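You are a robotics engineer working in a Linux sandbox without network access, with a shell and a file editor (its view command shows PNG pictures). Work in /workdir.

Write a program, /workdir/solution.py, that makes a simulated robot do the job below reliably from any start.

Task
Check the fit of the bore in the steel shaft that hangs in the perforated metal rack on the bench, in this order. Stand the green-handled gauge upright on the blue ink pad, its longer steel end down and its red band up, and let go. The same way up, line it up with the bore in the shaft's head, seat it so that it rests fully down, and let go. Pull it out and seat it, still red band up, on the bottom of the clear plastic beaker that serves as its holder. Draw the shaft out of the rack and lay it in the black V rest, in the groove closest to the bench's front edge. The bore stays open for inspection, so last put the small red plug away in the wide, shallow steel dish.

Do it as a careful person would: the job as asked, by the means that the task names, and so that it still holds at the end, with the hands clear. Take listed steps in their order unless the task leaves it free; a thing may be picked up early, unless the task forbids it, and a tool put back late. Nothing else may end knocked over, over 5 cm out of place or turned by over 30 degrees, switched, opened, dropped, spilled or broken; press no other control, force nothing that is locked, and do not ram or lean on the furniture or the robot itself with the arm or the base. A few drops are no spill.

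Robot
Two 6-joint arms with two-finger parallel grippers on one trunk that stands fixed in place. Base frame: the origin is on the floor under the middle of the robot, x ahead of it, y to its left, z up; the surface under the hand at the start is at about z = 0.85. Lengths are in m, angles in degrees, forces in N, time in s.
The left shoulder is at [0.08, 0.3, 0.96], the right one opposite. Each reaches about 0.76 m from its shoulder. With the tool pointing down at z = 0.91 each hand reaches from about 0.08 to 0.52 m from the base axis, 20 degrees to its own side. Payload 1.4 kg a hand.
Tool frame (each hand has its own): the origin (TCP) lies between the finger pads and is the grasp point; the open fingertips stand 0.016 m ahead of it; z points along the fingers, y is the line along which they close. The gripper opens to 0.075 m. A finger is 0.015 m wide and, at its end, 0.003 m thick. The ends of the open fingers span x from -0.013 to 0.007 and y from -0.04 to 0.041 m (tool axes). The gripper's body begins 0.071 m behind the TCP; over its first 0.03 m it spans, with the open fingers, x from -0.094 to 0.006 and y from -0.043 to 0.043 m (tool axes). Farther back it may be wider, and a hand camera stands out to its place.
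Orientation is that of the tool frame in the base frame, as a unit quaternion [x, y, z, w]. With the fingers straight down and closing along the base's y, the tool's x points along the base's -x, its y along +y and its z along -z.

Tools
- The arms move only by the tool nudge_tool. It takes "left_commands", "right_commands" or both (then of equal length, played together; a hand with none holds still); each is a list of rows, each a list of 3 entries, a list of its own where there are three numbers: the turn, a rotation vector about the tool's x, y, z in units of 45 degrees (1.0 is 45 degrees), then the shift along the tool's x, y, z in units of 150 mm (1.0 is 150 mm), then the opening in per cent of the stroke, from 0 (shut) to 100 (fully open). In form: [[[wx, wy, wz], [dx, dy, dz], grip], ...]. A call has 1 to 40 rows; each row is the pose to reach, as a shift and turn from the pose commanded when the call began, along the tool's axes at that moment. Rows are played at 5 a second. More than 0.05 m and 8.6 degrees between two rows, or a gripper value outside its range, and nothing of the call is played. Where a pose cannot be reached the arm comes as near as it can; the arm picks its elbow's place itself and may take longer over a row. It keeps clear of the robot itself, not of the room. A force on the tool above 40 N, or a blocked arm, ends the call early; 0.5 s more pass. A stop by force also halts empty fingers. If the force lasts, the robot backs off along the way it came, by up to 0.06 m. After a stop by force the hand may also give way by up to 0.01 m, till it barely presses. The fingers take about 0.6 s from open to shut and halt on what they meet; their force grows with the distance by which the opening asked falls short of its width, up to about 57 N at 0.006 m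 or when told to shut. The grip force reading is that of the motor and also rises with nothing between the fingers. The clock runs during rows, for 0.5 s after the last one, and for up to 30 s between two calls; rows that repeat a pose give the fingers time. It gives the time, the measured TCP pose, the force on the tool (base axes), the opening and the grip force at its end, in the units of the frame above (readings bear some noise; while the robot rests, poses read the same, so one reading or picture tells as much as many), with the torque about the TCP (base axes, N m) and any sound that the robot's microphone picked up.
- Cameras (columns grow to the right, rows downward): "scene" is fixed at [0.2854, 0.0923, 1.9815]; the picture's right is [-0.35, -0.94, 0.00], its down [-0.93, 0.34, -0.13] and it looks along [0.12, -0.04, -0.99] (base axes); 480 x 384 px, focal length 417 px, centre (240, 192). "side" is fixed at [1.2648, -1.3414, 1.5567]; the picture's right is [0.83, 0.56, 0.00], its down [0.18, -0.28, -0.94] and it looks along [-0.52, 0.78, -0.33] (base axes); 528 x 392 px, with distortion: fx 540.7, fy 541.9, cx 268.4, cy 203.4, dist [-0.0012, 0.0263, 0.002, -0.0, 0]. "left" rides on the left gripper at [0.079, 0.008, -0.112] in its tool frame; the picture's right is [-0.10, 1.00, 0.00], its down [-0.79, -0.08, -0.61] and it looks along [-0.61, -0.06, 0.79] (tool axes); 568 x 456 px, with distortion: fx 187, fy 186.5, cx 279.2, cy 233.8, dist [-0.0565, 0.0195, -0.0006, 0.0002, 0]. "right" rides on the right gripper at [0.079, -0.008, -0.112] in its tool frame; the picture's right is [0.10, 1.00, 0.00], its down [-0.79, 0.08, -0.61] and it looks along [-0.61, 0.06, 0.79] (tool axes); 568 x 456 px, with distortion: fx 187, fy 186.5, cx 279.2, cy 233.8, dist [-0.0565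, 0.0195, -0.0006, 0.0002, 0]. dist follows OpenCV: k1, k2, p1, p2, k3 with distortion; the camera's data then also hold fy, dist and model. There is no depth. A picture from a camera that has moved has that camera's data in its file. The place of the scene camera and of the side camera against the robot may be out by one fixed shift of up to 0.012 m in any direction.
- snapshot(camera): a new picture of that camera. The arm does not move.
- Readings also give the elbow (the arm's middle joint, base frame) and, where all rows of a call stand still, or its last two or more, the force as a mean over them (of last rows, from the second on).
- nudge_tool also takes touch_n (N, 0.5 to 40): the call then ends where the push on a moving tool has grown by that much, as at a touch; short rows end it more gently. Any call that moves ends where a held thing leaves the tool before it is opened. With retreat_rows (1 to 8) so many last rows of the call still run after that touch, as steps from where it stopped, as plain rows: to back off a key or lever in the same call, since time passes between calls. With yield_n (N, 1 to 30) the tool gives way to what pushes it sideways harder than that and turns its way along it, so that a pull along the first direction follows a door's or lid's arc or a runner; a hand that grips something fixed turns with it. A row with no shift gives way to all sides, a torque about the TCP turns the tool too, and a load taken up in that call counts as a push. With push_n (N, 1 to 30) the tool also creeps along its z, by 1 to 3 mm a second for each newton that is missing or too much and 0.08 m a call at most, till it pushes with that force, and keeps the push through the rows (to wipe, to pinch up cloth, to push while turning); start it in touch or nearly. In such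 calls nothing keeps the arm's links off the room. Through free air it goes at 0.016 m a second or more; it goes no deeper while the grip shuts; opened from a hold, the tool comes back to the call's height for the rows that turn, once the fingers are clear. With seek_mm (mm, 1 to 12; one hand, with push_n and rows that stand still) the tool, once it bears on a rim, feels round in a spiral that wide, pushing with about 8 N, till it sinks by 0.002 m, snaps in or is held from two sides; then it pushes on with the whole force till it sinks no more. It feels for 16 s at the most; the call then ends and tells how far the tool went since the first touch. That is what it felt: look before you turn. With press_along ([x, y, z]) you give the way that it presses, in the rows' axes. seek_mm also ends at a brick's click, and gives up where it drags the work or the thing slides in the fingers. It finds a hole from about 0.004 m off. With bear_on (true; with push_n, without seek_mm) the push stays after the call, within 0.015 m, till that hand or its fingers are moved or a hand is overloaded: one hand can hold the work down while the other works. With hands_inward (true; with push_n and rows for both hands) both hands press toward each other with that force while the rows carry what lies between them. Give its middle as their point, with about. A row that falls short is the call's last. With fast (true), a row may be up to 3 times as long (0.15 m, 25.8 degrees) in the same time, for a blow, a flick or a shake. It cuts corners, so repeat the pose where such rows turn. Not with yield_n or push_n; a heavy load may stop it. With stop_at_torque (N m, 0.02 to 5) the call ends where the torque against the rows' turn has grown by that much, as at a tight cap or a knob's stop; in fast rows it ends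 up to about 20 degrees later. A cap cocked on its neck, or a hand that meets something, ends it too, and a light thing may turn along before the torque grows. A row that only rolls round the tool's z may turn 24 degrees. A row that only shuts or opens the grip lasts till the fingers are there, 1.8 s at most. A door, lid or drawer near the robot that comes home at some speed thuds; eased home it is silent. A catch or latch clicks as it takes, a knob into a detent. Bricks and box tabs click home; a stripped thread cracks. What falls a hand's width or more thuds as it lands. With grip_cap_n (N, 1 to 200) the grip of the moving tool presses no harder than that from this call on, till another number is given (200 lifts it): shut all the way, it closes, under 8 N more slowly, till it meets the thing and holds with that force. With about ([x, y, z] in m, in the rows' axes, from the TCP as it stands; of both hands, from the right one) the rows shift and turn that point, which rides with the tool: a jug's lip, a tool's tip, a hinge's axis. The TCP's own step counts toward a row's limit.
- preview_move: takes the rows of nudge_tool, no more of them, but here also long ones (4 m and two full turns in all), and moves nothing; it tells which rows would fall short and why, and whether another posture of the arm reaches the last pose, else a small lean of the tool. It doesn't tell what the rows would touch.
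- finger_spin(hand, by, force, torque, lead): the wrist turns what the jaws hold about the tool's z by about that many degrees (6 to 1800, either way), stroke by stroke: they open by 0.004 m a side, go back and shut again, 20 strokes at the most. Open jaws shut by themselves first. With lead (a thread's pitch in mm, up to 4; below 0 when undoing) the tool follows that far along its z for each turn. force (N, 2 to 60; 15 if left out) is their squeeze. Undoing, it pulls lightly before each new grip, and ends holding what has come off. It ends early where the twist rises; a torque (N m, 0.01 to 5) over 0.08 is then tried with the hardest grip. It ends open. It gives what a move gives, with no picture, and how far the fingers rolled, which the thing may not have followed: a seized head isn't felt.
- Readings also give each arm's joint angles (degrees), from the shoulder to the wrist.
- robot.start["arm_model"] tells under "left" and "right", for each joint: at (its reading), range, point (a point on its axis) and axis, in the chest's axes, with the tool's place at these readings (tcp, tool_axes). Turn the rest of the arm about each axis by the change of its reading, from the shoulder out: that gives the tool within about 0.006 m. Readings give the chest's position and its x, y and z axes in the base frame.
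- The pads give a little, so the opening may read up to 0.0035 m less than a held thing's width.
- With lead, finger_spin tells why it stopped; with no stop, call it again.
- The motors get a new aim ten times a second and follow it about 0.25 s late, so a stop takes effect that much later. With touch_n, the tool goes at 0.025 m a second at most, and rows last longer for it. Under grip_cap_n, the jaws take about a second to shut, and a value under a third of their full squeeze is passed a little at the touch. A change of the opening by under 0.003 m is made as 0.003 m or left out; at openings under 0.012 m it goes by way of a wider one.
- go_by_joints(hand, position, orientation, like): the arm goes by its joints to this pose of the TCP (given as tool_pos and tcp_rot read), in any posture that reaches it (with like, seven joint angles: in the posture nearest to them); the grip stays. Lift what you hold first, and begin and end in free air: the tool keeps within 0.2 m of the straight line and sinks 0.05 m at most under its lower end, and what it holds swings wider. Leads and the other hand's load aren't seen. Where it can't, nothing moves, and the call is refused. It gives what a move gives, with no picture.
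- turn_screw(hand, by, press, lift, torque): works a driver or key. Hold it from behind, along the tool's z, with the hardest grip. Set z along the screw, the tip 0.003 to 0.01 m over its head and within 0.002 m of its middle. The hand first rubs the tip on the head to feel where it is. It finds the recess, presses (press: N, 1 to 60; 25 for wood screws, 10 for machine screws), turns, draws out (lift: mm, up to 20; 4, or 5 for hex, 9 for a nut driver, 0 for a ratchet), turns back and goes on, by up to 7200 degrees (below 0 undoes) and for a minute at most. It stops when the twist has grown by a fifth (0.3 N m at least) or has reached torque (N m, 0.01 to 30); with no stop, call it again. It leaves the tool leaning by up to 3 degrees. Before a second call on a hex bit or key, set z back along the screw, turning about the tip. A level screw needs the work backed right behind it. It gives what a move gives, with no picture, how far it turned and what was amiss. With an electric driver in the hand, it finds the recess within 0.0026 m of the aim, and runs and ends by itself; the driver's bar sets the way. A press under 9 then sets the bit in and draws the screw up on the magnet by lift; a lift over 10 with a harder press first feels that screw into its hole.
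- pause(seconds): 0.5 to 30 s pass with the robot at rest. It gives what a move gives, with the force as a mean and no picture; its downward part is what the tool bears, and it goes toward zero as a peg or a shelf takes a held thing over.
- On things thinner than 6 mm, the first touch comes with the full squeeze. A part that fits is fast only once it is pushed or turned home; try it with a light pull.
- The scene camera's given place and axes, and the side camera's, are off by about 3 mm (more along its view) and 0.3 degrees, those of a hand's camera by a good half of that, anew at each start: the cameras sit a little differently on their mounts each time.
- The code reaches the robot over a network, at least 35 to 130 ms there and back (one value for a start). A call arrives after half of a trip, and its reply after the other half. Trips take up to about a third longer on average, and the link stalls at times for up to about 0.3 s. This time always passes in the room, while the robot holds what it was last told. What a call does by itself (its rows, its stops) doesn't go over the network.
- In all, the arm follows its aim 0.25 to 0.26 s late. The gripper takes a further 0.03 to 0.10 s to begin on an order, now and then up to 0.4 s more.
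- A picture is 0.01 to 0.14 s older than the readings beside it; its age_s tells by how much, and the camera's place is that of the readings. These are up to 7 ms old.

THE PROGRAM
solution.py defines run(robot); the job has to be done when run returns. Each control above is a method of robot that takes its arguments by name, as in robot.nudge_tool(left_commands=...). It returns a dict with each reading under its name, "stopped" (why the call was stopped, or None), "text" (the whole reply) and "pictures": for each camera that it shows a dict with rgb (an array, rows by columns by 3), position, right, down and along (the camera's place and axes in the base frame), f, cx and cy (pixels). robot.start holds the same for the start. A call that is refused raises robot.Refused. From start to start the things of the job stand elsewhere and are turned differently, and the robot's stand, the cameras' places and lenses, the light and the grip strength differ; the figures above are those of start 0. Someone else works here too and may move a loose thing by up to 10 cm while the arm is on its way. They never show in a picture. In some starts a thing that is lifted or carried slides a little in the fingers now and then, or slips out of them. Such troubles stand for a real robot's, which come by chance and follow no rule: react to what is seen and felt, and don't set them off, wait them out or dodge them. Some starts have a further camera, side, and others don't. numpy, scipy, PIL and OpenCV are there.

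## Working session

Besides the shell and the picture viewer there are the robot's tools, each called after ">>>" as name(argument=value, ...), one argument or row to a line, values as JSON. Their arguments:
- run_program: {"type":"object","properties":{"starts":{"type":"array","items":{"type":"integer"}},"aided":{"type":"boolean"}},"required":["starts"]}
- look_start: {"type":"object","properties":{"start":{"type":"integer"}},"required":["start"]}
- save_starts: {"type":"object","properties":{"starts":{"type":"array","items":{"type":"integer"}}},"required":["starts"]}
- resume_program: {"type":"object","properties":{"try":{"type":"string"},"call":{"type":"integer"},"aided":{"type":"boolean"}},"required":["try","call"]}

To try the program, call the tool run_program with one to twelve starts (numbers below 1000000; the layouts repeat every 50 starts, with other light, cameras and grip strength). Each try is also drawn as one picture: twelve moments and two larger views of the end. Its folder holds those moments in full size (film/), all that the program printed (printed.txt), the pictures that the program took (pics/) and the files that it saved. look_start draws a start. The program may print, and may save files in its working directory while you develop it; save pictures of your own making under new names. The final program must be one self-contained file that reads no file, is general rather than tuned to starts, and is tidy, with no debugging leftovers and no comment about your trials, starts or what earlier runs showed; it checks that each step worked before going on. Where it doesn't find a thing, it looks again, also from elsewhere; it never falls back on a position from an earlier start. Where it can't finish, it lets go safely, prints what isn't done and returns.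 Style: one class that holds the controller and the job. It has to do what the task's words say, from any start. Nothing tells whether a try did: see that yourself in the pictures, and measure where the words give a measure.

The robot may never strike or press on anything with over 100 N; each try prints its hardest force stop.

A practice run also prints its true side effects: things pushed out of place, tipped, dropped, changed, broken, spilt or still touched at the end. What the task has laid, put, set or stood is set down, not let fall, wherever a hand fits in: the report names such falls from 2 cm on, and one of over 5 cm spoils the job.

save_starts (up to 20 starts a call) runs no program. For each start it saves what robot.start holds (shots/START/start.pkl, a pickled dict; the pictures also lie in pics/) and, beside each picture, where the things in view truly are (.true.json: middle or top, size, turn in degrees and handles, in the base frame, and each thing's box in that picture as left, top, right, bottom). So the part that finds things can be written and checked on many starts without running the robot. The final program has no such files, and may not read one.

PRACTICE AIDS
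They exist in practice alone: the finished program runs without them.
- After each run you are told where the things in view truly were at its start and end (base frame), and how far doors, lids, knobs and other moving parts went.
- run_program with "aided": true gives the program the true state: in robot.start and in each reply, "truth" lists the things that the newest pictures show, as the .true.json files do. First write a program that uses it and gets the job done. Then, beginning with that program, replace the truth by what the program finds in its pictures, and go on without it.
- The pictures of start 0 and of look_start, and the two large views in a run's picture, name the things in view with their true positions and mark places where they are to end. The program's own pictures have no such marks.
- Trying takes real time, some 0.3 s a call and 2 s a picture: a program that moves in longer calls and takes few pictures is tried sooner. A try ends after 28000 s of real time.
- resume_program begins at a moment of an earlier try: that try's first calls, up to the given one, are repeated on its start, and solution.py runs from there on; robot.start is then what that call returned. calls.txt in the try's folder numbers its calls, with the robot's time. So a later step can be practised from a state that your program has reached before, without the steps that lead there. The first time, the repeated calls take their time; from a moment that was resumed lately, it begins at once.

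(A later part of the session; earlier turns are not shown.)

```bash
cd /workdir; cat src/d_motion.py src/e_survey.py
```

```text
class Setback(Exception):
    """A step went wrong; the job looks at the bench again and takes it up afresh."""


class BoreCheck:
    """The controller of both arms, and the job."""

    def __init__(self, robot):
        self.robot = robot
        self.readings = robot.start
        self.random = np.random.default_rng(0)
        self.holes = None
        self.scene_fix = np.eye(4)
        self.things = {}
        self.seats = {}
        self.unseen = set()
        self.done = set()
        self.arms = {}
        chest = np.array(robot.start["chest position"])
        for hand, side in HANDS.items():
            self.arms[hand] = Record(
                foot=shift(chest + [0.06, 0.3 * side, 0]), error=ERROR_MEAN.copy(), sightings=[],
                bias=np.zeros(6), drag=np.zeros(6), weight=0.0, centre=np.eye(4), opening=STROKE,
                load=None, way_out=None)
            self.adopt_pose(hand)

    # Where the arms are.

    def read_pose(self, hand):
        """The tool's pose as the motors tell it."""
        pose = shift(self.readings[hand + "_tool_pos"])
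        pose[:3, :3] = Rotation.from_quat(self.readings[hand + "_tcp_rot"]).as_matrix()
        return pose

    def read_joints(self, hand):
        return solve_joints(inverse(self.arms[hand].foot) @ self.read_pose(hand))

    def pose_at(self, hand, joints, error=None):
        """The tool's true pose at these joint readings."""
        error = self.arms[hand].error if error is None else error
        return shift(error[6:9]) @ self.arms[hand].foot @ links(joints + error[:6])[-1]

    def tool(self, hand):
        return self.pose_at(hand, self.read_joints(hand))

    def joints_for(self, hand, pose):
        """The joint readings at which the tool truly has this pose."""
        arm = self.arms[hand]
        return solve_joints(inverse(shift(arm.error[6:9]) @ arm.foot) @ pose) - arm.error[:6]

    def gap(self, hand):
        return self.readings[hand + "_finger_gap"]

    # Moving.

    def command_for(self, hand, joints, bias, drag, weight):
        """The poses to ask for, so that the soft joints come to rest at these angles.

        The drag tells, from -1 to 1, which way each joint has turned last.
        """
        frames = links(joints)
        axes = np.stack([frame[..., :3, k] for frame, k in zip(frames, (2, 1, 1, 1, 0, 2))], -2)
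        centre = place(frames[-1] @ self.arms[hand].centre)
        levers = np.stack([centre - place(frame) for frame in frames[:6]], -2)
        sag = np.cross(axes, levers)[..., 2] * np.asarray(weight)[..., None] / JOINT_STIFFNESS
        lead = bias + sag + drag * (JOINT_DRAG + LOAD_DRAG * np.abs(sag))
        return self.arms[hand].foot @ links(within_range(joints + lead))[-1]

    def adopt_pose(self, hand):
        """Takes the arm's present pose as its aim."""
        arm = self.arms[hand]
        arm.aim, arm.bias, arm.drag = self.read_joints(hand), np.zeros(6), np.zeros(6)
        arm.command = self.command_for(hand, arm.aim, arm.bias, arm.drag, arm.weight)

    def call(self, control, **arguments):
        """Works one of the robot's controls; a refusal or an early stop is a setback."""
        try:
            reply = getattr(self.robot, control)(**arguments)
        except self.robot.Refused as refusal:
            raise Setback(f"{control} was refused: {refusal}") from None
        if "left_tool_pos" in reply:
            self.readings = reply
        if reply.get("stopped") or any("out of reach" in key for key in reply):
            raise Setback(f"a move ended early: {reply.get('stopped') or 'out of reach'}")
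        for hand, arm in self.arms.items():
            if arm.load and self.gap(hand) < EMPTY_GAP:
                raise Setback(f"the {arm.load.name} has left the {hand} hand")
        return reply

    def hop(self, hand, command):
        """Commands one pose outright."""
        self.arms[hand].command = command
        self.call("go_by_joints", hand=hand, position=place(command).tolist(),
                  orientation=Rotation.from_matrix(command[:3, :3]).as_quat().tolist(),
                  like=list(self.readings[hand + "_joint angles"]))

    def nudge(self, plans):
        """Commands rows of poses, and the fingers' opening, for one hand or both."""
        commands = {}
        for hand, poses in plans.items():
            arm = self.arms[hand]
            commands[hand + "_commands"] = [
                [(row[:3] / (45 * DEG)).tolist(), (row[3:] / 0.15).tolist(),
                 float(100 * arm.opening / STROKE)]
                for row in untwist(inverse(arm.command) @ poses)]
            arm.command = poses[-1]
        self.call("nudge_tool", **commands)

    def move(self, paths, weights=None, hops=False):
        """Plays rows of joint angles, while the weight that each hand bears changes evenly.

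        Rows of nudge_tool take a heavy load's sag for a blocked arm, so such a load hops.
        """
        count, plans = max(map(len, paths.values())), {}
        for hand, path in paths.items():
            arm = self.arms[hand]
            if slack(np.array(path)).min() < -3 * DEG:
                raise Setback(f"the {hand} arm can't reach")
            path = within_range(np.vstack([path] + [path[-1]] * (count - len(path))))
            biases, drags = [], []
            for step in np.diff(np.vstack([arm.aim, path]), axis=0):
                arm.drag = np.clip(arm.drag + step / (0.25 * DEG), -1, 1)
                arm.bias = arm.bias * np.exp(-np.abs(step) / (15 * DEG))
                biases.append(arm.bias)
                drags.append(arm.drag)
            loads = np.linspace(arm.weight, (weights or {}).get(hand, arm.weight), count + 1)
            plans[hand] = self.command_for(hand, path, np.array(biases), np.array(drags), loads[1:])
            arm.aim, arm.weight, hops = path[-1], loads[-1], hops or loads[-1] > LIGHT_LOAD
        if hops:
            for row, hand in itertools.product(range(count), plans):
                self.hop(hand, plans[hand][row])
        else:
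            for first in range(0, count, 40):
                self.nudge({hand: poses[first:first + 40] for hand, poses in plans.items()})

    def pace(self, hand, path, speed):
        """Rows along a way of joint angles, eased at both ends, at a speed in m/s at most."""
        path = np.vstack([self.arms[hand].aim, path])
        marks = np.linspace(0, len(path) - 1, 12 * len(path) - 11)
        path = np.column_stack([np.interp(marks, range(len(path)), column) for column in path.T])
        poses = links(path)[-1]
        steps = untwist(inverse(poses[:-1]) @ poses[1:])
        turning = np.maximum(length(steps[:, :3]), np.abs(np.diff(path, axis=0)).max(1))
        rows = np.r_[0, np.cumsum(np.maximum(length(steps[:, 3:]) / (speed / 5),
                                             turning / min(5.5 * DEG, speed * 0.9)) + 1e-9)]
        count = int(np.ceil(rows[-1])) + (2 if rows[-1] > 2 else 0)
        ease = np.minimum(1, np.minimum(np.arange(1, count + 1), np.arange(count, 0, -1)) / 3)
        marks = np.cumsum(ease) / ease.sum() * rows[-1]
        return np.column_stack([np.interp(marks, rows, column) for column in path.T])

    def glide(self, hand, poses, speed=0.05):
        """Takes the tool through one or more poses on straight lines."""
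        poses = [self.pose_at(hand, self.arms[hand].aim), *np.reshape(poses, (-1, 4, 4))]
        path = self.joints_for(hand, np.vstack([between(first, last, 8)
                                                for first, last in zip(poses, poses[1:])]))
        self.move({hand: self.pace(hand, path, speed)})

    def bear(self, weights, rows=5):
        """Lets hands take up or give up weight, in newtons, where they are."""
        self.move({hand: [self.arms[hand].aim] * rows for hand in weights}, weights)

    def miss(self, hand):
        """How far the tool rests from where it was sent."""
        return place(self.tool(hand)) - place(self.pose_at(hand, self.arms[hand].aim))

    def settle(self, hand, across=0.0015, height=0.004, tries=6):
        """Corrects the command in free air until the tool rests where it was sent."""
        arm = self.arms[hand]
        for _ in range(tries):
            miss, joints = self.miss(hand), self.read_joints(hand)
            if length(miss[:2]) < across and abs(miss[2]) < height:
                return
            goal, arm.aim = arm.aim, joints
            arm.bias = arm.bias + 0.6 * np.clip(goal - joints, -2 * DEG, 2 * DEG)
            self.move({hand: [goal] * (1 if arm.weight > LIGHT_LOAD else 2)})

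    def open_to(self, hand, opening):
        """Sets the fingers' opening and gives them time."""
        self.arms[hand].opening = opening
        self.nudge({hand: np.array([self.arms[hand].command] * 3)})

    # Keeping clear.

    def obstacles(self, ignore=()):
        """The furniture, and the things that no hand holds."""
        solids = [box((-1, -2, 0), (2, 2, BENCH)), box((-1, -0.15, 0), (0.13, 0.15, 3)),
                  box((-1, -0.5, 0), (0.13, 0.5, 0.92))]
        if self.holes is None:
            return solids + [box((0.5, -2, 0), (2, 2, 1.05))]
        (front, right, _), (back, left, _) = self.holes.min(0), self.holes.max(0)
        solids += [box((front - 0.057, right - 0.06, 0), (back + 0.06, left + 0.06, RACK_TOP)),
                   box((front - 0.057, right - 0.085, 0), (back, right, BENCH + 0.012)),
                   box((front - 0.075, left + 0.07, 0), (2, 2, 0.96)),
                   box((front + 0.02, left + 0.09, 0), (2, 2, 1.5)),
                   box((front + 0.18, -2, 0), (2, right, 1.0))]
        held = [arm.load.name for arm in self.arms.values() if arm.load]
        for name, pose in self.things.items():
            if name not in held and name not in ignore:
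                solids += solids_of(name, pose)
        return solids

    def balls(self, hand, joints, gap, load=None):
        arm = self.arms[hand]
        if load:
            load = balls_of(load.name, inverse(load.grip))
        centres, radii = arm_balls(joints + arm.error[:6], gap, load)
        return centres + place(arm.foot) + arm.error[6:9], radii

    def clearance(self, hand, joints, gap, solids, load=None, other=True):
        """The room that an arm has at each set of joint angles; the fingertips need less."""
        centres, radii = self.balls(hand, joints, gap, load)
        room = np.min([distance_to(solid, centres) for solid in solids], 0)
        if other:
            arm = self.arms[OTHER[hand]]
            others, sizes = self.balls(OTHER[hand], self.read_joints(OTHER[hand]),
                                       self.gap(OTHER[hand]), arm.load if other == "laden" else None)
            room = np.minimum(room, apart(centres, others, sizes))
        return ((room - radii) / np.clip(radii / 0.009, 0.3, 1)).min(-1)

    def route(self, hand, goal):
        """Joint angles that lead round all obstacles to the goal."""
        arm, solids = self.arms[hand], self.obstacles()

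        def room(joints):
            return self.clearance(hand, joints, self.gap(hand), solids, arm.load, "laden")

        ends = np.array([arm.aim, goal])
        at_ends = room(ends) - 0.003

        def free(joints):
            allowed = at_ends + 0.06 * np.abs(joints[:, None] - ends).max(-1)
            return room(joints) > np.minimum(allowed.min(1), 0.025)

        for scatter in (0.2, 0.35, 0.5):
            share = np.clip(self.random.uniform(-0.3, 1.3, (120, 1)), 0, 1)
            nodes = ends[0] + share * (ends[1] - ends[0]) + scatter * self.random.random((120, 1)) \
                * (self.random.standard_normal((120, 6)) * 0.7 + [0, -1, -0.7, 0.7, 0, 0])
            nodes = nodes[slack(nodes) > 0]
            nodes = np.vstack([ends, nodes[free(nodes)]])
            spans = length((nodes[:, None] - nodes) * [1, 1, 0.8, 0.5, 0.4, 0.25])
            queue, reached = [(0.0, 0.0, (0,))], set()
            while queue:
                _, cost, path = heapq.heappop(queue)
                if path[-1] in reached:
                    continue
                if len(path) > 1:
                    first, last = nodes[list(path[-2:])]
                    count = 2 + int(np.abs(last - first).max() / (1.5 * DEG))
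                    if not free(np.linspace(first, last, count)).all():
                        continue
                if path[-1] == 1:
                    return nodes[list(path[1:])]
                reached.add(path[-1])
                for node in set(range(len(nodes))) - reached:
                    further = cost + spans[path[-1], node] + 0.05
                    heapq.heappush(queue, (further + spans[node, 1], further, path + (node,)))
        raise Setback(f"the {hand} arm has no free way")

    def travel(self, hand, pose):
        """Takes the tool to a pose by a free way."""
        speed = 0.1 if self.arms[hand].load else 0.16
        self.move({hand: self.pace(hand, self.route(hand, self.joints_for(hand, pose)), speed)})

    def park(self, hand):
        side = HANDS[hand]
        pose = aim([0.28, 0.56 * side, 1.15], 50 * DEG * side, 45 * DEG)
        if length(place(self.tool(hand)) - place(pose)) > 0.04:
            self.travel(hand, pose)

    # Looking.

    def look(self, camera):
        """A new picture, with the camera's true pose as far as it is known."""
        view = new_view(self.call("snapshot", camera=camera)["pictures"][camera])
        view.camera = camera
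        if camera in HANDS:
            view.joints = self.read_joints(camera)
            view.mount = inverse(self.arms[camera].foot @ links(view.joints)[-1]) @ view.pose
            view.pose = self.arms[camera].mount = view.mount
            for side in (1, -1):
                finger = (FINGER_HULL + [0, self.gap(camera) / 2, 0]) * [1, side, 1]
                cv2.fillConvexPoly(view.free, cv2.convexHull(
                    project(view, finger).astype(np.int32)), 0)
            view.free[int(project(view, np.array(BODY_EDGE))[1]):] = 0
            view.pose = self.camera_pose(view, self.arms[camera].error)
        else:
            view.pose = self.scene_fix @ view.pose
        for hand in set(HANDS) - {camera}:
            centres, radii = self.balls(hand, self.read_joints(hand), self.gap(hand))
            depths = np.maximum((centres - place(view.pose)) @ axis_of(view.pose), 0.03)
            for pixel, size in zip(project(view, centres), radii / depths * view.focal[0]):
                cv2.circle(view.free, (int(pixel[0]), int(pixel[1])), int(1.15 * size + 2), 0, -1)
        for hand, arm in self.arms.items():
            if arm.load:
                self.things[arm.load.name] = self.tool(hand) @ inverse(arm.load.grip)
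        return view

    def camera_pose(self, view, error):
        return self.pose_at(view.camera, view.joints, error) @ view.mount @ twist(error[9:])

    def sight(self, view):
        """Fixes a hand's view on the rack's holes and calibrates that arm with it."""
        arm = self.arms[view.camera]
        spread = np.r_[[DEG] * 3, [0.004] * 3] * (3.0, 1.5, 0.7)[min(len(arm.sightings), 2)]
        pivot = place(self.pose_at(view.camera, view.joints))
        pose, quality = sight_rack(view, self.holes, pivot, spread)
        if quality < 0.3:
            return False
        view.pose = pose
        arm.sightings.append(Record(camera=view.camera, joints=view.joints, mount=view.mount,
                                    pose=pose))

        def misses(error):
            return np.concatenate(
                [untwist(inverse(seen.pose) @ self.camera_pose(seen, error)) / SIGHTING_SPREAD
                 for seen in arm.sightings] + [(error - ERROR_MEAN) / ERROR_SPREAD])
        arm.error = least_squares(misses, arm.error, x_scale=ERROR_SPREAD, loss="soft_l1",
                                  f_scale=2).x
        return True

    def wake(self):
        """Raises both hands and swings them aside."""
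        self.move({hand: self.pace(hand, self.joints_for(
            hand, lift(np.linspace(0.01, 0.08, 8)) @ self.tool(hand)), 0.1) for hand in HANDS})
        for waypoint in ([0.36, 0.3, 1.1, 0], [0.28, 0.56, 1.15, 50 * DEG]):
            self.move({hand: self.pace(hand, [self.joints_for(hand, aim(
                np.multiply(waypoint[:3], [1, side, 1]), waypoint[3] * side, 45 * DEG))], 0.16)
                for hand, side in HANDS.items()})

    def fix_frame(self):
        """Finds the rack and calibrates the fixed camera on it."""
        view = self.look("scene")
        holes, _ = find_rack(view)
        pose, quality = sight_rack(view, holes, place(view.pose), SCENE_SPREAD)
        if quality < 0.2:
            raise Setback("the rack isn't seen")
        self.holes, self.scene_fix = holes, pose @ inverse(view.pose)

    def tour(self, hand):
        """Shows a hand's camera the bench and the rack from several sides, new ones each time."""
        side, arm = HANDS[hand], self.arms[hand]
        foot = place(arm.foot)
        bearing = np.arctan2(*(self.holes[:6].mean(0) + [0.08, 0, 0] - foot)[1::-1])
        scatter = np.array([0, 0, 10, 12, 0, 0]) * bool(arm.sightings)
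        views, arm.opening = [], STROKE
        for stop in CALIBRATION_STOPS:
            reach, height, swing, yaw, pitch, roll = stop + scatter * self.random.uniform(-1, 1, 6)
            swing = bearing + side * swing * DEG
            point = [foot[0] + reach * np.cos(swing), foot[1] + reach * np.sin(swing), height]
            pose = aim(point, swing + side * yaw * DEG, pitch * DEG, side * roll * DEG)
            joints = self.joints_for(hand, pose)
            if slack(joints) > 0 and self.clearance(hand, joints, STROKE, self.obstacles(),
                                                    other="laden") > 0.02:
                self.travel(hand, pose)
                self.move({hand: [arm.aim]})
                views.append(self.look(hand))
                self.sight(views[-1])
        self.park(hand)
        return views

    # Finding things.

    def model_of(self, name):
        """A thing's model, without what the rack and the other things hide of it."""
        low, high = self.holes.min(0) - RACK_MARGIN, self.holes.max(0) + RACK_MARGIN
        screens = [box((low[0], low[1], 0), high)]
        for other, pose in self.things.items():
            if other not in (name, "beaker", "pad", "rest"):
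                screens += solids_of(other, pose)
        return thing_model(name, screens)

    def track(self, name, views, spread, pivot=None, least=0.0):
        """Corrects a thing's pose within a spread of turns and shifts, and tells how well it fits.

        A fit that is uncertain, or no better than the least asked, changes nothing and gives 0.
        """
        pose = self.things[name]
        pivot = middle_of(name, pose) if pivot is None else pivot
        pose, quality = fit(self.model_of(name), views, pose, pivot,
                            np.multiply(spread, SPREAD_UNITS))
        if quality <= max(CERTAINTY[name], least):
            return 0.0
        self.things[name] = pose
        return quality

    def target(self, kind):
        return site_at(kind, self.things[SEATS[kind].bearer] @ SEATS[kind].pose)

    def seats_for(self, name):
        return [kind for thing, kind, _ in STEPS
                if thing == name and SEATS[kind].bearer in self.things]

    def seat_of(self, name):
        """The kind of place where a thing rests, as its pose tells."""
        pose = self.things[name]
        for kind in self.seats_for(name):
            seat = self.target(kind).path[0]
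            offset = place(pose) - place(seat)
            level = abs(offset[2]) < 0.008 and axis_of(pose) @ axis_of(seat) > np.cos(16 * DEG)
            if length(offset[:2]) < SEATS[kind].room and (level or kind == "dish"):
                return kind
        return "rack" if name == "shaft" and pose[2, 2] > 0.9 else "bench"

    def guesses(self, name, views):
        """Lists of poses that a thing may have, with a spread; the likelier ones come first."""
        turning = 10 * (name in ("gauge", "pad"))
        if name in self.things:
            lying = abs(self.things[name][2, 2]) < 0.5
            yield [self.things[name]], (0, 0, 3 * (lying or name == "pad"), 3, 3, 0)
        if name == "shaft":
            poses, model = shift(self.holes - [0, 0, SHAPES[name][5][0]]), self.model_of(name)
            merits = [agreement(terms_of(model, views, pose), pose[None], 1.5, 4.0)[0]
                      for pose in poses]
            yield poses[np.argsort(merits)[-2:]], (0, 0, 0, 1, 1, 0)
        else:
            posture = POSTURES["gauge"][0] if name == "gauge" else np.eye(4)
            yield scour(name, views, posture, BENCH), (0, 0, turning, 4, 4, 0)
        for kind in self.seats_for(name):
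            yield self.target(kind).path[:1], (4, 4, 0, 5, 5, 2)
        for level in (BENCH + 0.004, RACK_TOP):
            for posture in POSTURES.get(name, ()):
                yield scour(name, views, posture, level, 3), (4, 4, 10, 5, 5, 4)

    def locate(self, name, views):
        """Searches the pictures for a thing; False if it isn't there."""
        model, best, found = self.model_of(name), CERTAINTY[name], None
        for poses, spread in self.guesses(name, views):
            for guess in poses:
                pose, quality = fit(model, views, guess, middle_of(name, guess),
                                    np.multiply(spread, SPREAD_UNITS))
                if quality > best:
                    best, found = quality + 0.02, pose
            if best > 1.4 * CERTAINTY[name]:
                break
        if found is not None:
            self.things[name] = found
        return found is not None

    def survey(self):
        """Looks the bench over and finds the things; a step whose work is undone is open again."""
        if self.holes is None:
            self.fix_frame()
        views = [self.look("scene")]
        for hand, arm in self.arms.items():
            if not arm.load:
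                views += self.tour(hand)
        self.unseen = set()
        for name in CERTAINTY:
            if self.holder(name):
                continue
            if not self.locate(name, views):
                self.unseen.add(name)
            elif self.seat_of(name) != self.seats.get(name):
                self.done.discard(self.seats.get(name))
                self.seats[name] = self.seat_of(name)

    def anchor(self, view, name):
        """Corrects a view's pose so that it shows a thing just where that is known to be."""
        pose = self.things[name]
        if not self.track(name, [view], (0.1, 0.1, 0, 4, 4, 3)):
            return False
        view.pose = pose @ inverse(self.things[name]) @ view.pose
        self.things[name] = pose
        return True

    def watch(self, hand, point, dips, along):
        """Takes an empty hand to where its camera looks down on a point, best along a line."""
        yaw, dip, far, roll, aside = combinations(
            np.arange(-150, 151, 10) * DEG, np.multiply(dips, DEG), (0.12, 0.15, 0.2, 0.27, 0.35, 0.45),
            np.arange(-180, 1, 30) * DEG, (-32 * DEG, -18 * DEG))
        cameras = aim(point, yaw, dip, roll) @ lift(-far) @ turn("x", aside)
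        poses = cameras @ inverse(self.arms[hand].mount)
        joints = self.joints_for(hand, poses)
        merit = np.abs(axis_of(aim(point, yaw, 0)) @ along) / length(along) - 2 * far
        order = np.argsort(-merit)
        order = order[slack(joints[order]) > 4 * DEG]
        room = self.clearance(hand, joints[order], self.gap(hand), self.obstacles(), other="laden")
        if (room > 0.035).any():
            self.travel(hand, poses[order[room > 0.035][0]])
            self.move({hand: [self.arms[hand].aim]})

    def confirm(self, name, views, spread, hand):
        """Finds a thing where it should be; if the views don't show it, an empty hand looks."""
        if not self.track(name, views, spread):
            point = place(middle_of(name, self.things[name]))
            self.watch(hand, point, (30, 45, 60), point - place(self.arms[hand].foot))
            seen = self.track(name, [self.look(hand)], spread)
            self.park(hand)
            if not seen:
                raise Setback(f"the {name} isn't where it should be")
```

```bash
cd /workdir; cat src/f_plan.py src/g_job.py
```

```text
    # Choosing grips.

    def stances(self, hand, name, grips, site, limit=3000):
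        """The ways in which a hand can serve a site, cheapest first.

        Each is a grip's number, that grip spun about the thing's axis, and a cost.
        """
        number, spin = combinations(np.flatnonzero(np.isfinite(grips.cost)),
                                    np.arange(0, 360, 7.5) * DEG)
        holds = turn("z", spin) @ grips.poses[number]
        poses = np.concatenate([[site.path[0] @ holds @ lift(-BACK_OFF)],
                                site.path[:, None] @ holds])
        joints = self.joints_for(hand, poses)
        spare = slack(joints).min(0)
        swing = np.abs(np.diff(joints, axis=0)).max((0, 2))
        cost = (site.cost + (8 * DEG / (np.maximum(spare, 0) + 1.5 * DEG)) ** 2
                + (swing / (30 * DEG)) ** 2 + (poses[1, :, 2, 1] / 0.5) ** 2
                + 0.3 * (joints[1, :, 4] / (60 * DEG)) ** 2)
        if site.kind == "bore":
            cost += np.maximum(grips.lean[number] / (30 * DEG) - 1, 0)
        solids = self.obstacles(ignore=[name])
        chosen = np.flatnonzero((spare > 0) & (swing < 45 * DEG))
        tips = carry(poses[1, chosen], np.array([(-0.003, 0, 0.012), (-0.044, 0, -0.1)]))
        chosen = chosen[np.min([distance_to(solid, tips) for solid in solids], (0, 2)) > 0.002]
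        chosen = chosen[np.argsort((cost + grips.cost[number])[chosen])[:limit]]
        joints = joints[:, chosen]
        gap = np.minimum(grips.width[number[chosen]] + site.spare, STROKE)
        room = np.minimum(
            self.clearance(hand, joints[[0, 1, -1]], gap, solids, other=False).min(0),
            self.clearance(hand, joints[1], gap, solids_of(name, site.path[0]), other=False))
        cost = cost[chosen] + (0.012 / np.maximum(room, 1e-4)) ** 2
        order = np.argsort(cost)
        order = order[room[order] > 0.004]
        return Record(number=number[chosen][order], holds=holds[chosen][order], cost=cost[order],
                      joints=joints[:, order], gap=gap[order])

    def best_stances(self, hand, name, grips, sites):
        """For each grip the cheapest stance at any of the sites, and the costs of these."""
        best, costs = {}, np.full(len(grips.cost), np.inf)
        for site in sites:
            found = self.stances(hand, name, grips, site)
            for number, first in zip(*np.unique(found.number, return_index=True)):
                if found.cost[first] < costs[number]:
                    costs[number] = found.cost[first]
                    best[number] = Record(hand=hand, site=site, hold=found.holds[first],
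                                          width=grips.width[number], lean=grips.lean[number],
                                          gap=found.gap[first])
        return best, costs

    def present_grip(self, hand):
        """A list of grips that holds just the one which a hand has."""
        load = self.arms[hand].load
        return Record(poses=load.grip[None], width=np.array([load.width]), cost=np.zeros(1),
                      height=load.grip[2, 3:], lean=np.array([load.lean]))

    def cheapest(self, hand, sites):
        """The best stance in which a hand can bring its load to any of the sites, if any."""
        name = self.arms[hand].load.name
        return self.best_stances(hand, name, self.present_grip(hand), sites)[0].get(0)

    def holder(self, name):
        return next((hand for hand, arm in self.arms.items()
                     if arm.load and arm.load.name == name), None)

    def sources(self, hand, name):
        """The sites that stand for the place where a thing rests now."""
        if self.seats[name] == "rack":
            return rack_sites(self.things[name], place(self.arms[hand].foot))
        return [site_at(self.seats[name], self.things[name])]

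    def plan(self, name, target):
        """The stances that bring a thing to a target: two, or four with a change of hands."""
        grips, holder = grips_of(name), self.holder(name)
        if holder:
            grips = Record(**{key: np.concatenate([values, vars(grips)[key]])
                              for key, values in vars(self.present_grip(holder)).items()})
            takes = {hand: ({0: None}, np.where((np.arange(len(grips.cost)) == 0)
                                                & (hand == holder), 0, np.inf)) for hand in HANDS}
        else:
            takes = {hand: self.best_stances(hand, name, grips, self.sources(hand, name))
                     for hand in HANDS}
        puts = {hand: self.best_stances(hand, name, grips, [target]) for hand in HANDS}
        plans = []
        for hand in HANDS:
            total = grips.cost + takes[hand][1] + puts[hand][1]
            if np.isfinite(total.min()):
                number = total.argmin()
                plans.append((total.min(), [takes[hand][0][number], puts[hand][0][number]]))
        for hand in HANDS if name != "plug" else ():
            costs = [grips.cost + takes[hand][1], grips.cost + puts[OTHER[hand]][1]]
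            bound = min([cost for cost, _ in plans], default=np.inf) - HANDOVER_COST
            for cost, numbers, stances in self.handovers(hand, name, grips, costs, bound):
                plans.append((cost + HANDOVER_COST, [takes[hand][0][numbers[0]], *stances,
                                                     puts[OTHER[hand]][0][numbers[1]]]))
        return min(plans, key=lambda plan: plan[0], default=(np.inf, None))[1]

    def handovers(self, giver, name, grips, costs, bound):
        """Ways to pass a thing to the other hand, given what each grip costs either hand."""
        hands = giver, OTHER[giver]
        for point in HANDOVER_POINTS if costs[0].min() + costs[1].min() < bound else ():
            site = air_site(name, point)
            sides = [self.stances(hand, name, Record(**{**vars(grips), "cost": cost}), site, 1000)
                     for hand, cost in zip(hands, costs)]
            first, second = combinations(*(np.arange(len(side.cost)) for side in sides))
            numbers = sides[0].number[first], sides[1].number[second]
            spacing = np.abs(grips.height[numbers[0]] - grips.height[numbers[1]])
            total = (sides[0].cost[first] + sides[1].cost[second] + costs[0][numbers[0]]
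                     + costs[1][numbers[1]] + (0.04 / (spacing + 1e-3)) ** 4)
            order = np.argsort(total)[:4000]
            for pairs in np.array_split(order[total[order] < bound], 10):
                (ours, sizes), (theirs, _) = (
                    self.balls(hand, side.joints[1, index[pairs]], side.gap[index[pairs]])
                    for hand, side, index in zip(hands, sides, (first, second)))
                room = (apart(ours, theirs, sizes) - sizes).min(-1)
                if (room > 0.012).any():
                    rated = np.where(room > 0.012, total[pairs] + (0.02 / room) ** 2, np.inf)
                    pair, bound = pairs[rated.argmin()], rated.min()
                    yield bound, [number[pair] for number in numbers], [
                        Record(hand=hand, site=site, hold=side.holds[index[pair]],
                               width=grips.width[number[pair]], lean=grips.lean[number[pair]],
                               gap=side.gap[index[pair]])
                        for hand, side, index, number in zip(hands, sides, (first, second), numbers)]
                    break

    # Handling things.

    def spun(self, stance):
        """The present grip, spun about the thing's axis to face as the stance does."""
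        grip = self.arms[stance.hand].load.grip
        spin = np.arctan2(*stance.hold[1::-1, 1]) - np.arctan2(*grip[1::-1, 1])
        return turn("z", spin) @ grip

    def measure_load(self, hand, views):
        """Finds how the thing really sits in the fingers, where it may have slid."""
        load, quality = self.arms[hand].load, 0.0
        for spread in (0, 0, 0, 5, 3, 4), (1, 5, 1, 5, 2, 4), (2, 15, 2, 15, 4, 12):
            quality = self.track(load.name, views, spread, self.tool(hand), 1.15 * quality) or quality
        if not quality:
            raise Setback(f"the {load.name} isn't seen in the {hand} hand")
        load.grip, load.width = inverse(self.things[load.name]) @ self.tool(hand), self.gap(hand)

    def slide(self, hand, way):
        """Takes a load out of its seat (way 1) or into it (-1), and tells how far short it ends.

        Each stride starts from where the tool has got to.  Where the load sticks, the push grows
        by some newtons; in a snug fit it is also rocked about its foot, wider and wider, and goes
        on at the lean that has set it free.
        """
        arm = self.arms[hand]
        poses, snug = arm.way_out.poses[::way], arm.way_out.kind == "bore"
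        poses = np.vstack([between(first, last, 40) for first, last in zip(poses, poses[1:])])
        marks, done = way * poses[:, 2, 3], way * self.tool(hand)[2, 3]
        foot = shift(place(inverse(arm.load.grip)))
        closing = np.array([0, 1, 0, 0, 0, 0])
        across = np.r_[np.cross(closing[:3], arm.load.grip[2, :3]), 0, 0, 0]
        lean, stuck, push = np.zeros(6), 0, 1.0 * snug
        while marks[-1] - done > 0.003 and stuck < (44 if snug else 5 + 2 * way):
            rock = snug * 0.18 * DEG * (stuck % 22) * (np.cos(stuck) * closing
                                                       + 0.6 * np.sin(stuck) * across)
            stride = min(np.searchsorted(marks, done + (0.004 if snug else 0.02)), len(poses) - 1)
            goal = poses[stride] @ foot @ twist(lean + rock) @ inverse(foot)
            arm.aim = self.read_joints(hand)
            self.move({hand: [self.joints_for(hand, goal)]},
                      {hand: WEIGHTS[arm.load.name][0] + way * push}, hops=True)
            gain = max(way * self.tool(hand)[2, 3] - done, 0)
            done += gain
            if gain > 0.002:
                lean, stuck, push = lean + rock, 0, max(0.6 * push, snug)
            else:
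                stuck, push = stuck + 1, min(push + (0.3 if snug else 0.9), 5.5)
        return marks[-1] - done

    def enter_bore(self, hand, grip):
        """Dips the gauge's end aslant into the bore, draws it against the wall and rights it."""
        arm, mouth = self.arms[hand], self.things["shaft"] @ lift(BORE_MOUTH[1][0])
        bearing = np.arctan2(*(place(arm.foot) - place(mouth))[1::-1])
        toward = shift(place(mouth)) @ turn("z", bearing)
        corners = [toward @ shift([x, 0, z]) @ turn("y", lean * DEG) @ inverse(toward) @ mouth @ grip
                   for x, z, lean in BORE_ENTRY]
        self.glide(hand, corners[0])
        self.settle(hand, 0.001, 0.003)
        for first, last in zip(corners, corners[1:]):
            self.move({hand: self.joints_for(hand, between(first, last, 7))},
                      {hand: WEIGHTS["gauge"][0] - 1.2 * (last is not corners[1])})

    def let_go(self, hand, gap):
        """Opens the fingers and draws them back."""
        arm = self.arms[hand]
        arm.load = arm.way_out = None
        self.open_to(hand, min(gap, STROKE))
        back = self.pose_at(hand, arm.aim) @ lift(-BACK_OFF * np.linspace(1, 0, 5))
        self.glide(hand, back[np.argmax(slack(self.joints_for(hand, back)) > 0)], 0.06)

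    def grasp(self, name, stance):
        """Goes to a thing, looks at it again from there, and shuts the fingers on it."""
        hand, arm, kind = stance.hand, self.arms[stance.hand], stance.site.kind
        before, arm.opening = self.things[name], stance.gap
        spin = np.arctan2(*(inverse(before) @ stance.site.path[0])[1::-1, 0])
        hold = turn("z", spin) @ stance.hold
        self.travel(hand, before @ hold @ lift(-BACK_OFF))
        self.settle(hand)
        lying = abs(before[2, 2]) < 0.5
        spread = {"air": (3, 3, 0, 5, 5, 4), "beaker": (3, 3, 0, 5, 5, 1)}.get(
            kind, (0, 0, 4 * lying, 5, 5, 1))
        if not self.track(name, [self.look(hand)], spread):
            raise Setback(f"the {name} isn't where it was")
        self.glide(hand, [self.things[name] @ hold @ lift(-0.02), self.things[name] @ hold], 0.04)
        self.settle(hand, 0.002, 0.003, 2)
        self.open_to(hand, 0.0)
        if abs(self.gap(hand) - stance.width) > 0.006:
            raise Setback(f"the fingers missed the {name}")
        pose = inverse(self.tool(hand)) @ self.things[name]
        pose[1, 3] = 0
        arm.load = Record(name=name, grip=inverse(pose), width=stance.width, lean=stance.lean,
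                          source=stance.site)
        arm.centre = pose @ lift(WEIGHTS[name][1])

    def take(self, name, stance):
        """Takes a thing from where it rests and lifts it clear."""
        hand, arm = stance.hand, self.arms[stance.hand]
        self.park(OTHER[hand])
        self.grasp(name, stance)
        path = stance.site.path
        arm.way_out = Record(poses=path @ inverse(path[0]) @ self.tool(hand), kind=stance.site.kind)
        self.bear({hand: WEIGHTS[name][0]})
        self.seats[name] = None
        self.draw_out(hand)

    def draw_out(self, hand):
        """Lifts a load out of its seat; one that sticks is let down again."""
        arm = self.arms[hand]
        name = arm.load.name
        if self.slide(hand, 1) > 0.008:
            self.slide(hand, -1)
            self.bear({hand: 0.0})
            self.let_go(hand, self.gap(hand) + 0.03)
            raise Setback(f"the {name} doesn't come free")
        arm.way_out = None
        self.bear({hand: WEIGHTS[name][0]}, 2)

    def hand_over(self, name, giving, taking):
        """Passes a thing from one hand to the other."""
        giver, taker = giving.hand, taking.hand
        self.travel(giver, giving.site.path[0] @ self.spun(giving))
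        self.settle(giver)
        self.things[name] = self.tool(giver) @ inverse(self.arms[giver].load.grip)
        self.grasp(name, taking)
        self.arms[taker].load.source = self.arms[giver].load.source
        self.bear({giver: 0.0, taker: min(WEIGHTS[name][0], LIGHT_LOAD)})
        self.let_go(giver, giving.gap)
        self.park(giver)
        self.bear({taker: WEIGHTS[name][0]}, 2)

    def bore_views(self, hand, point):
        """Pictures of a point over the shaft from different sides, each fixed on the shaft."""
        views = [self.look(hand)]
        for _ in range(2):
            across = np.cross(place(views[-1].pose) - point, [0, 0, 1])
            self.watch(OTHER[hand], point, (15, 25), across)
            views.append(self.look(OTHER[hand]))
        self.park(OTHER[hand])
        views = [view for view in views if self.anchor(view, "shaft")]
        if len(views) < 2:
            raise Setback("the shaft's head isn't seen")
        return views

    def line_up(self, name, stance):
        """Brings a held thing over its seat, and in line with it by what the pictures show."""
        hand, kind, bearer = stance.hand, stance.site.kind, stance.site.bearer
        self.park(OTHER[hand])
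        above = lift(np.array([0.02, 0.01, 0.0])) @ stance.site.path[-1] @ self.spun(stance)
        self.travel(hand, above[np.argmax(slack(self.joints_for(hand, above)) > 0)])
        for _ in range(3):
            self.settle(hand)
            if kind == "bore":
                views = self.bore_views(hand, place(stance.site.path[-1]))
            else:
                views = [self.look(hand), self.look("scene")]
            if bearer not in (None, "shaft"):
                self.confirm(bearer, views, (0, 0, 2 * (kind == "pad"), 4, 4, 0), OTHER[hand])
                stance.site = self.target(kind)
            self.measure_load(hand, views)
            top, pose = stance.site.path[-1], self.things[name]
            self.glide(hand, lift(0.004) @ top @ self.spun(stance))
            if (length((place(pose) - place(top))[:2]) < 0.008
                    and axis_of(pose) @ axis_of(top) > np.cos(4 * DEG)):
                break
        self.settle(hand, 0.001, 0.006)

    def set_down(self, name, stance):
        """Lowers a thing till its seat bears it, lets go, and looks whether it rests there."""
        hand, arm, kind = stance.hand, self.arms[stance.hand], stance.site.kind
        arm.way_out = Record(poses=stance.site.path @ self.spun(stance), kind=kind)
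        if kind == "bore":
            self.enter_bore(hand, self.spun(stance))
        if self.slide(hand, -1) > 0.01:
            raise Setback(f"the {name} doesn't go down")
        self.bear({hand: -1.0})
        self.bear({hand: 0.0})
        self.things[name], self.seats[name] = stance.site.path[0], kind
        self.done |= {kind} & {step[1] for step in self.steps_left()[:1]}
        self.let_go(hand, stance.gap)
        views = [self.look(hand), self.look("scene")]
        self.confirm(name, views, (0, 0, 0, 4, 4, 3), hand)
        if self.seat_of(name) != kind:
            raise Setback(f"the {name} doesn't rest in its place")
        self.things[name][2, 3] = stance.site.path[0][2, 3]

    def put_aside(self, hand):
        """Sets a load down where it came from or on a free spot of the bench."""
        load, solids = self.arms[hand].load, self.obstacles()
        for posture in POSTURES[load.name][-1], POSTURES[load.name][0]:
            x, y, yaw = combinations(np.arange(0.38, 0.6, 0.05), np.arange(-0.45, 0.46, 0.05),
                                     np.arange(1 if posture[2, 2] > 0.5 else 4) * 90 * DEG)
            poses = resting(x, y, yaw, posture)
            points = carry(poses, balls_of(load.name, np.eye(4))[:, :3])
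            room = np.min([distance_to(solid, points) for solid in solids[1:]], (0, 2))
            sites = [site_at("bench", pose) for pose in poses[room > 0.05]]
            stance = self.cheapest(hand, sites + [load.source] * (load.source.kind in ("rack", "pad")))
            if stance:
                self.line_up(load.name, stance)
                self.set_down(load.name, stance)
                return
        raise Setback(f"there is no room to put the {load.name} aside")

    def bring(self, name, kind):
        """Brings a thing to a seat; where the grip can't serve that, it is taken afresh."""
        for thing in {name, SEATS[kind].bearer} & self.unseen:
            raise Setback(f"the {thing} isn't seen")
        for _ in range(5):
            stances, holder = self.plan(name, self.target(kind)), self.holder(name)
            if not stances and holder:
                self.put_aside(holder)
            elif not stances:
                break
            elif not holder:
                self.take(name, stances[0])
            elif len(stances) == 4:
                self.hand_over(name, *stances[1:3])
            else:
                self.line_up(name, stances[1])
                self.set_down(name, stances[1])
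                return
        raise Setback(f"no grip serves to bring the {name} there")

    # The job.

    def recover(self):
        """Takes stock of what the hands hold, and gets both out of the cameras' way."""
        for hand in sorted(HANDS, key=lambda hand: self.arms[hand].weight):
            arm, other = self.arms[hand], self.arms[OTHER[hand]]
            if other.load and self.gap(OTHER[hand]) > EMPTY_GAP:
                arm.load = None
            elif arm.load and self.gap(hand) < EMPTY_GAP:
                self.things[arm.load.name], arm.load = arm.load.source.path[0], None
        for hand, arm in self.arms.items():
            arm.weight = min(WEIGHTS[arm.load.name][0], arm.weight) if arm.load else 0.0
            self.adopt_pose(hand)
            self.hop(hand, arm.command)
        for hand, arm in self.arms.items():
            room = self.clearance(hand, arm.aim, self.gap(hand), self.obstacles(), other="laden")
            if not arm.load and (room < 0.02 or arm.opening == 0):
                self.let_go(hand, max(self.gap(hand) + 0.02, arm.opening))
        for hand in sorted(HANDS, key=lambda hand: bool(self.arms[hand].load)):
            arm = self.arms[hand]
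            if not arm.load:
                self.park(hand)
                continue
            self.bear({hand: WEIGHTS[arm.load.name][0]}, 3)
            if arm.way_out is not None:
                self.draw_out(hand)
            stance = self.cheapest(hand, [air_site(arm.load.name, [x, y * HANDS[hand], 1.08])
                                          for x in (0.36, 0.42, 0.48) for y in (0.6, 0.66)])
            if stance:
                self.travel(hand, stance.site.path[0] @ self.spun(stance))

    def steps_left(self):
        return [step for step in STEPS if step[1] not in self.done]

    def work(self):
        """Does the steps in their order, and looks the bench over before, after and in trouble."""
        for attempt in range(ROUNDS):
            try:
                if attempt == 0:
                    self.wake()
                self.recover()
                self.survey()
                if not self.steps_left() and not self.unseen & set(HOLDS):
                    print("All steps are done.")
                    return
                for name, kind, _ in self.steps_left():
                    self.bring(name, kind)
            except Setback as setback:
                print(f"Setback: {setback}.")
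        self.give_up()

    def give_up(self):
        """Sets down what the hands hold, clears the bench and tells what isn't done."""
        for _ in range(3):
            try:
                self.recover()
                for hand in HANDS:
                    if self.arms[hand].load:
                        self.put_aside(hand)
                        self.park(hand)
                break
            except Setback as setback:
                print(f"Setback: {setback}.")
        for _, _, words in self.steps_left():
            print(f"Not done: {words}.")
        for name in self.unseen & set(HOLDS):
            print(f"Not seen at the end: the {name}.")
```

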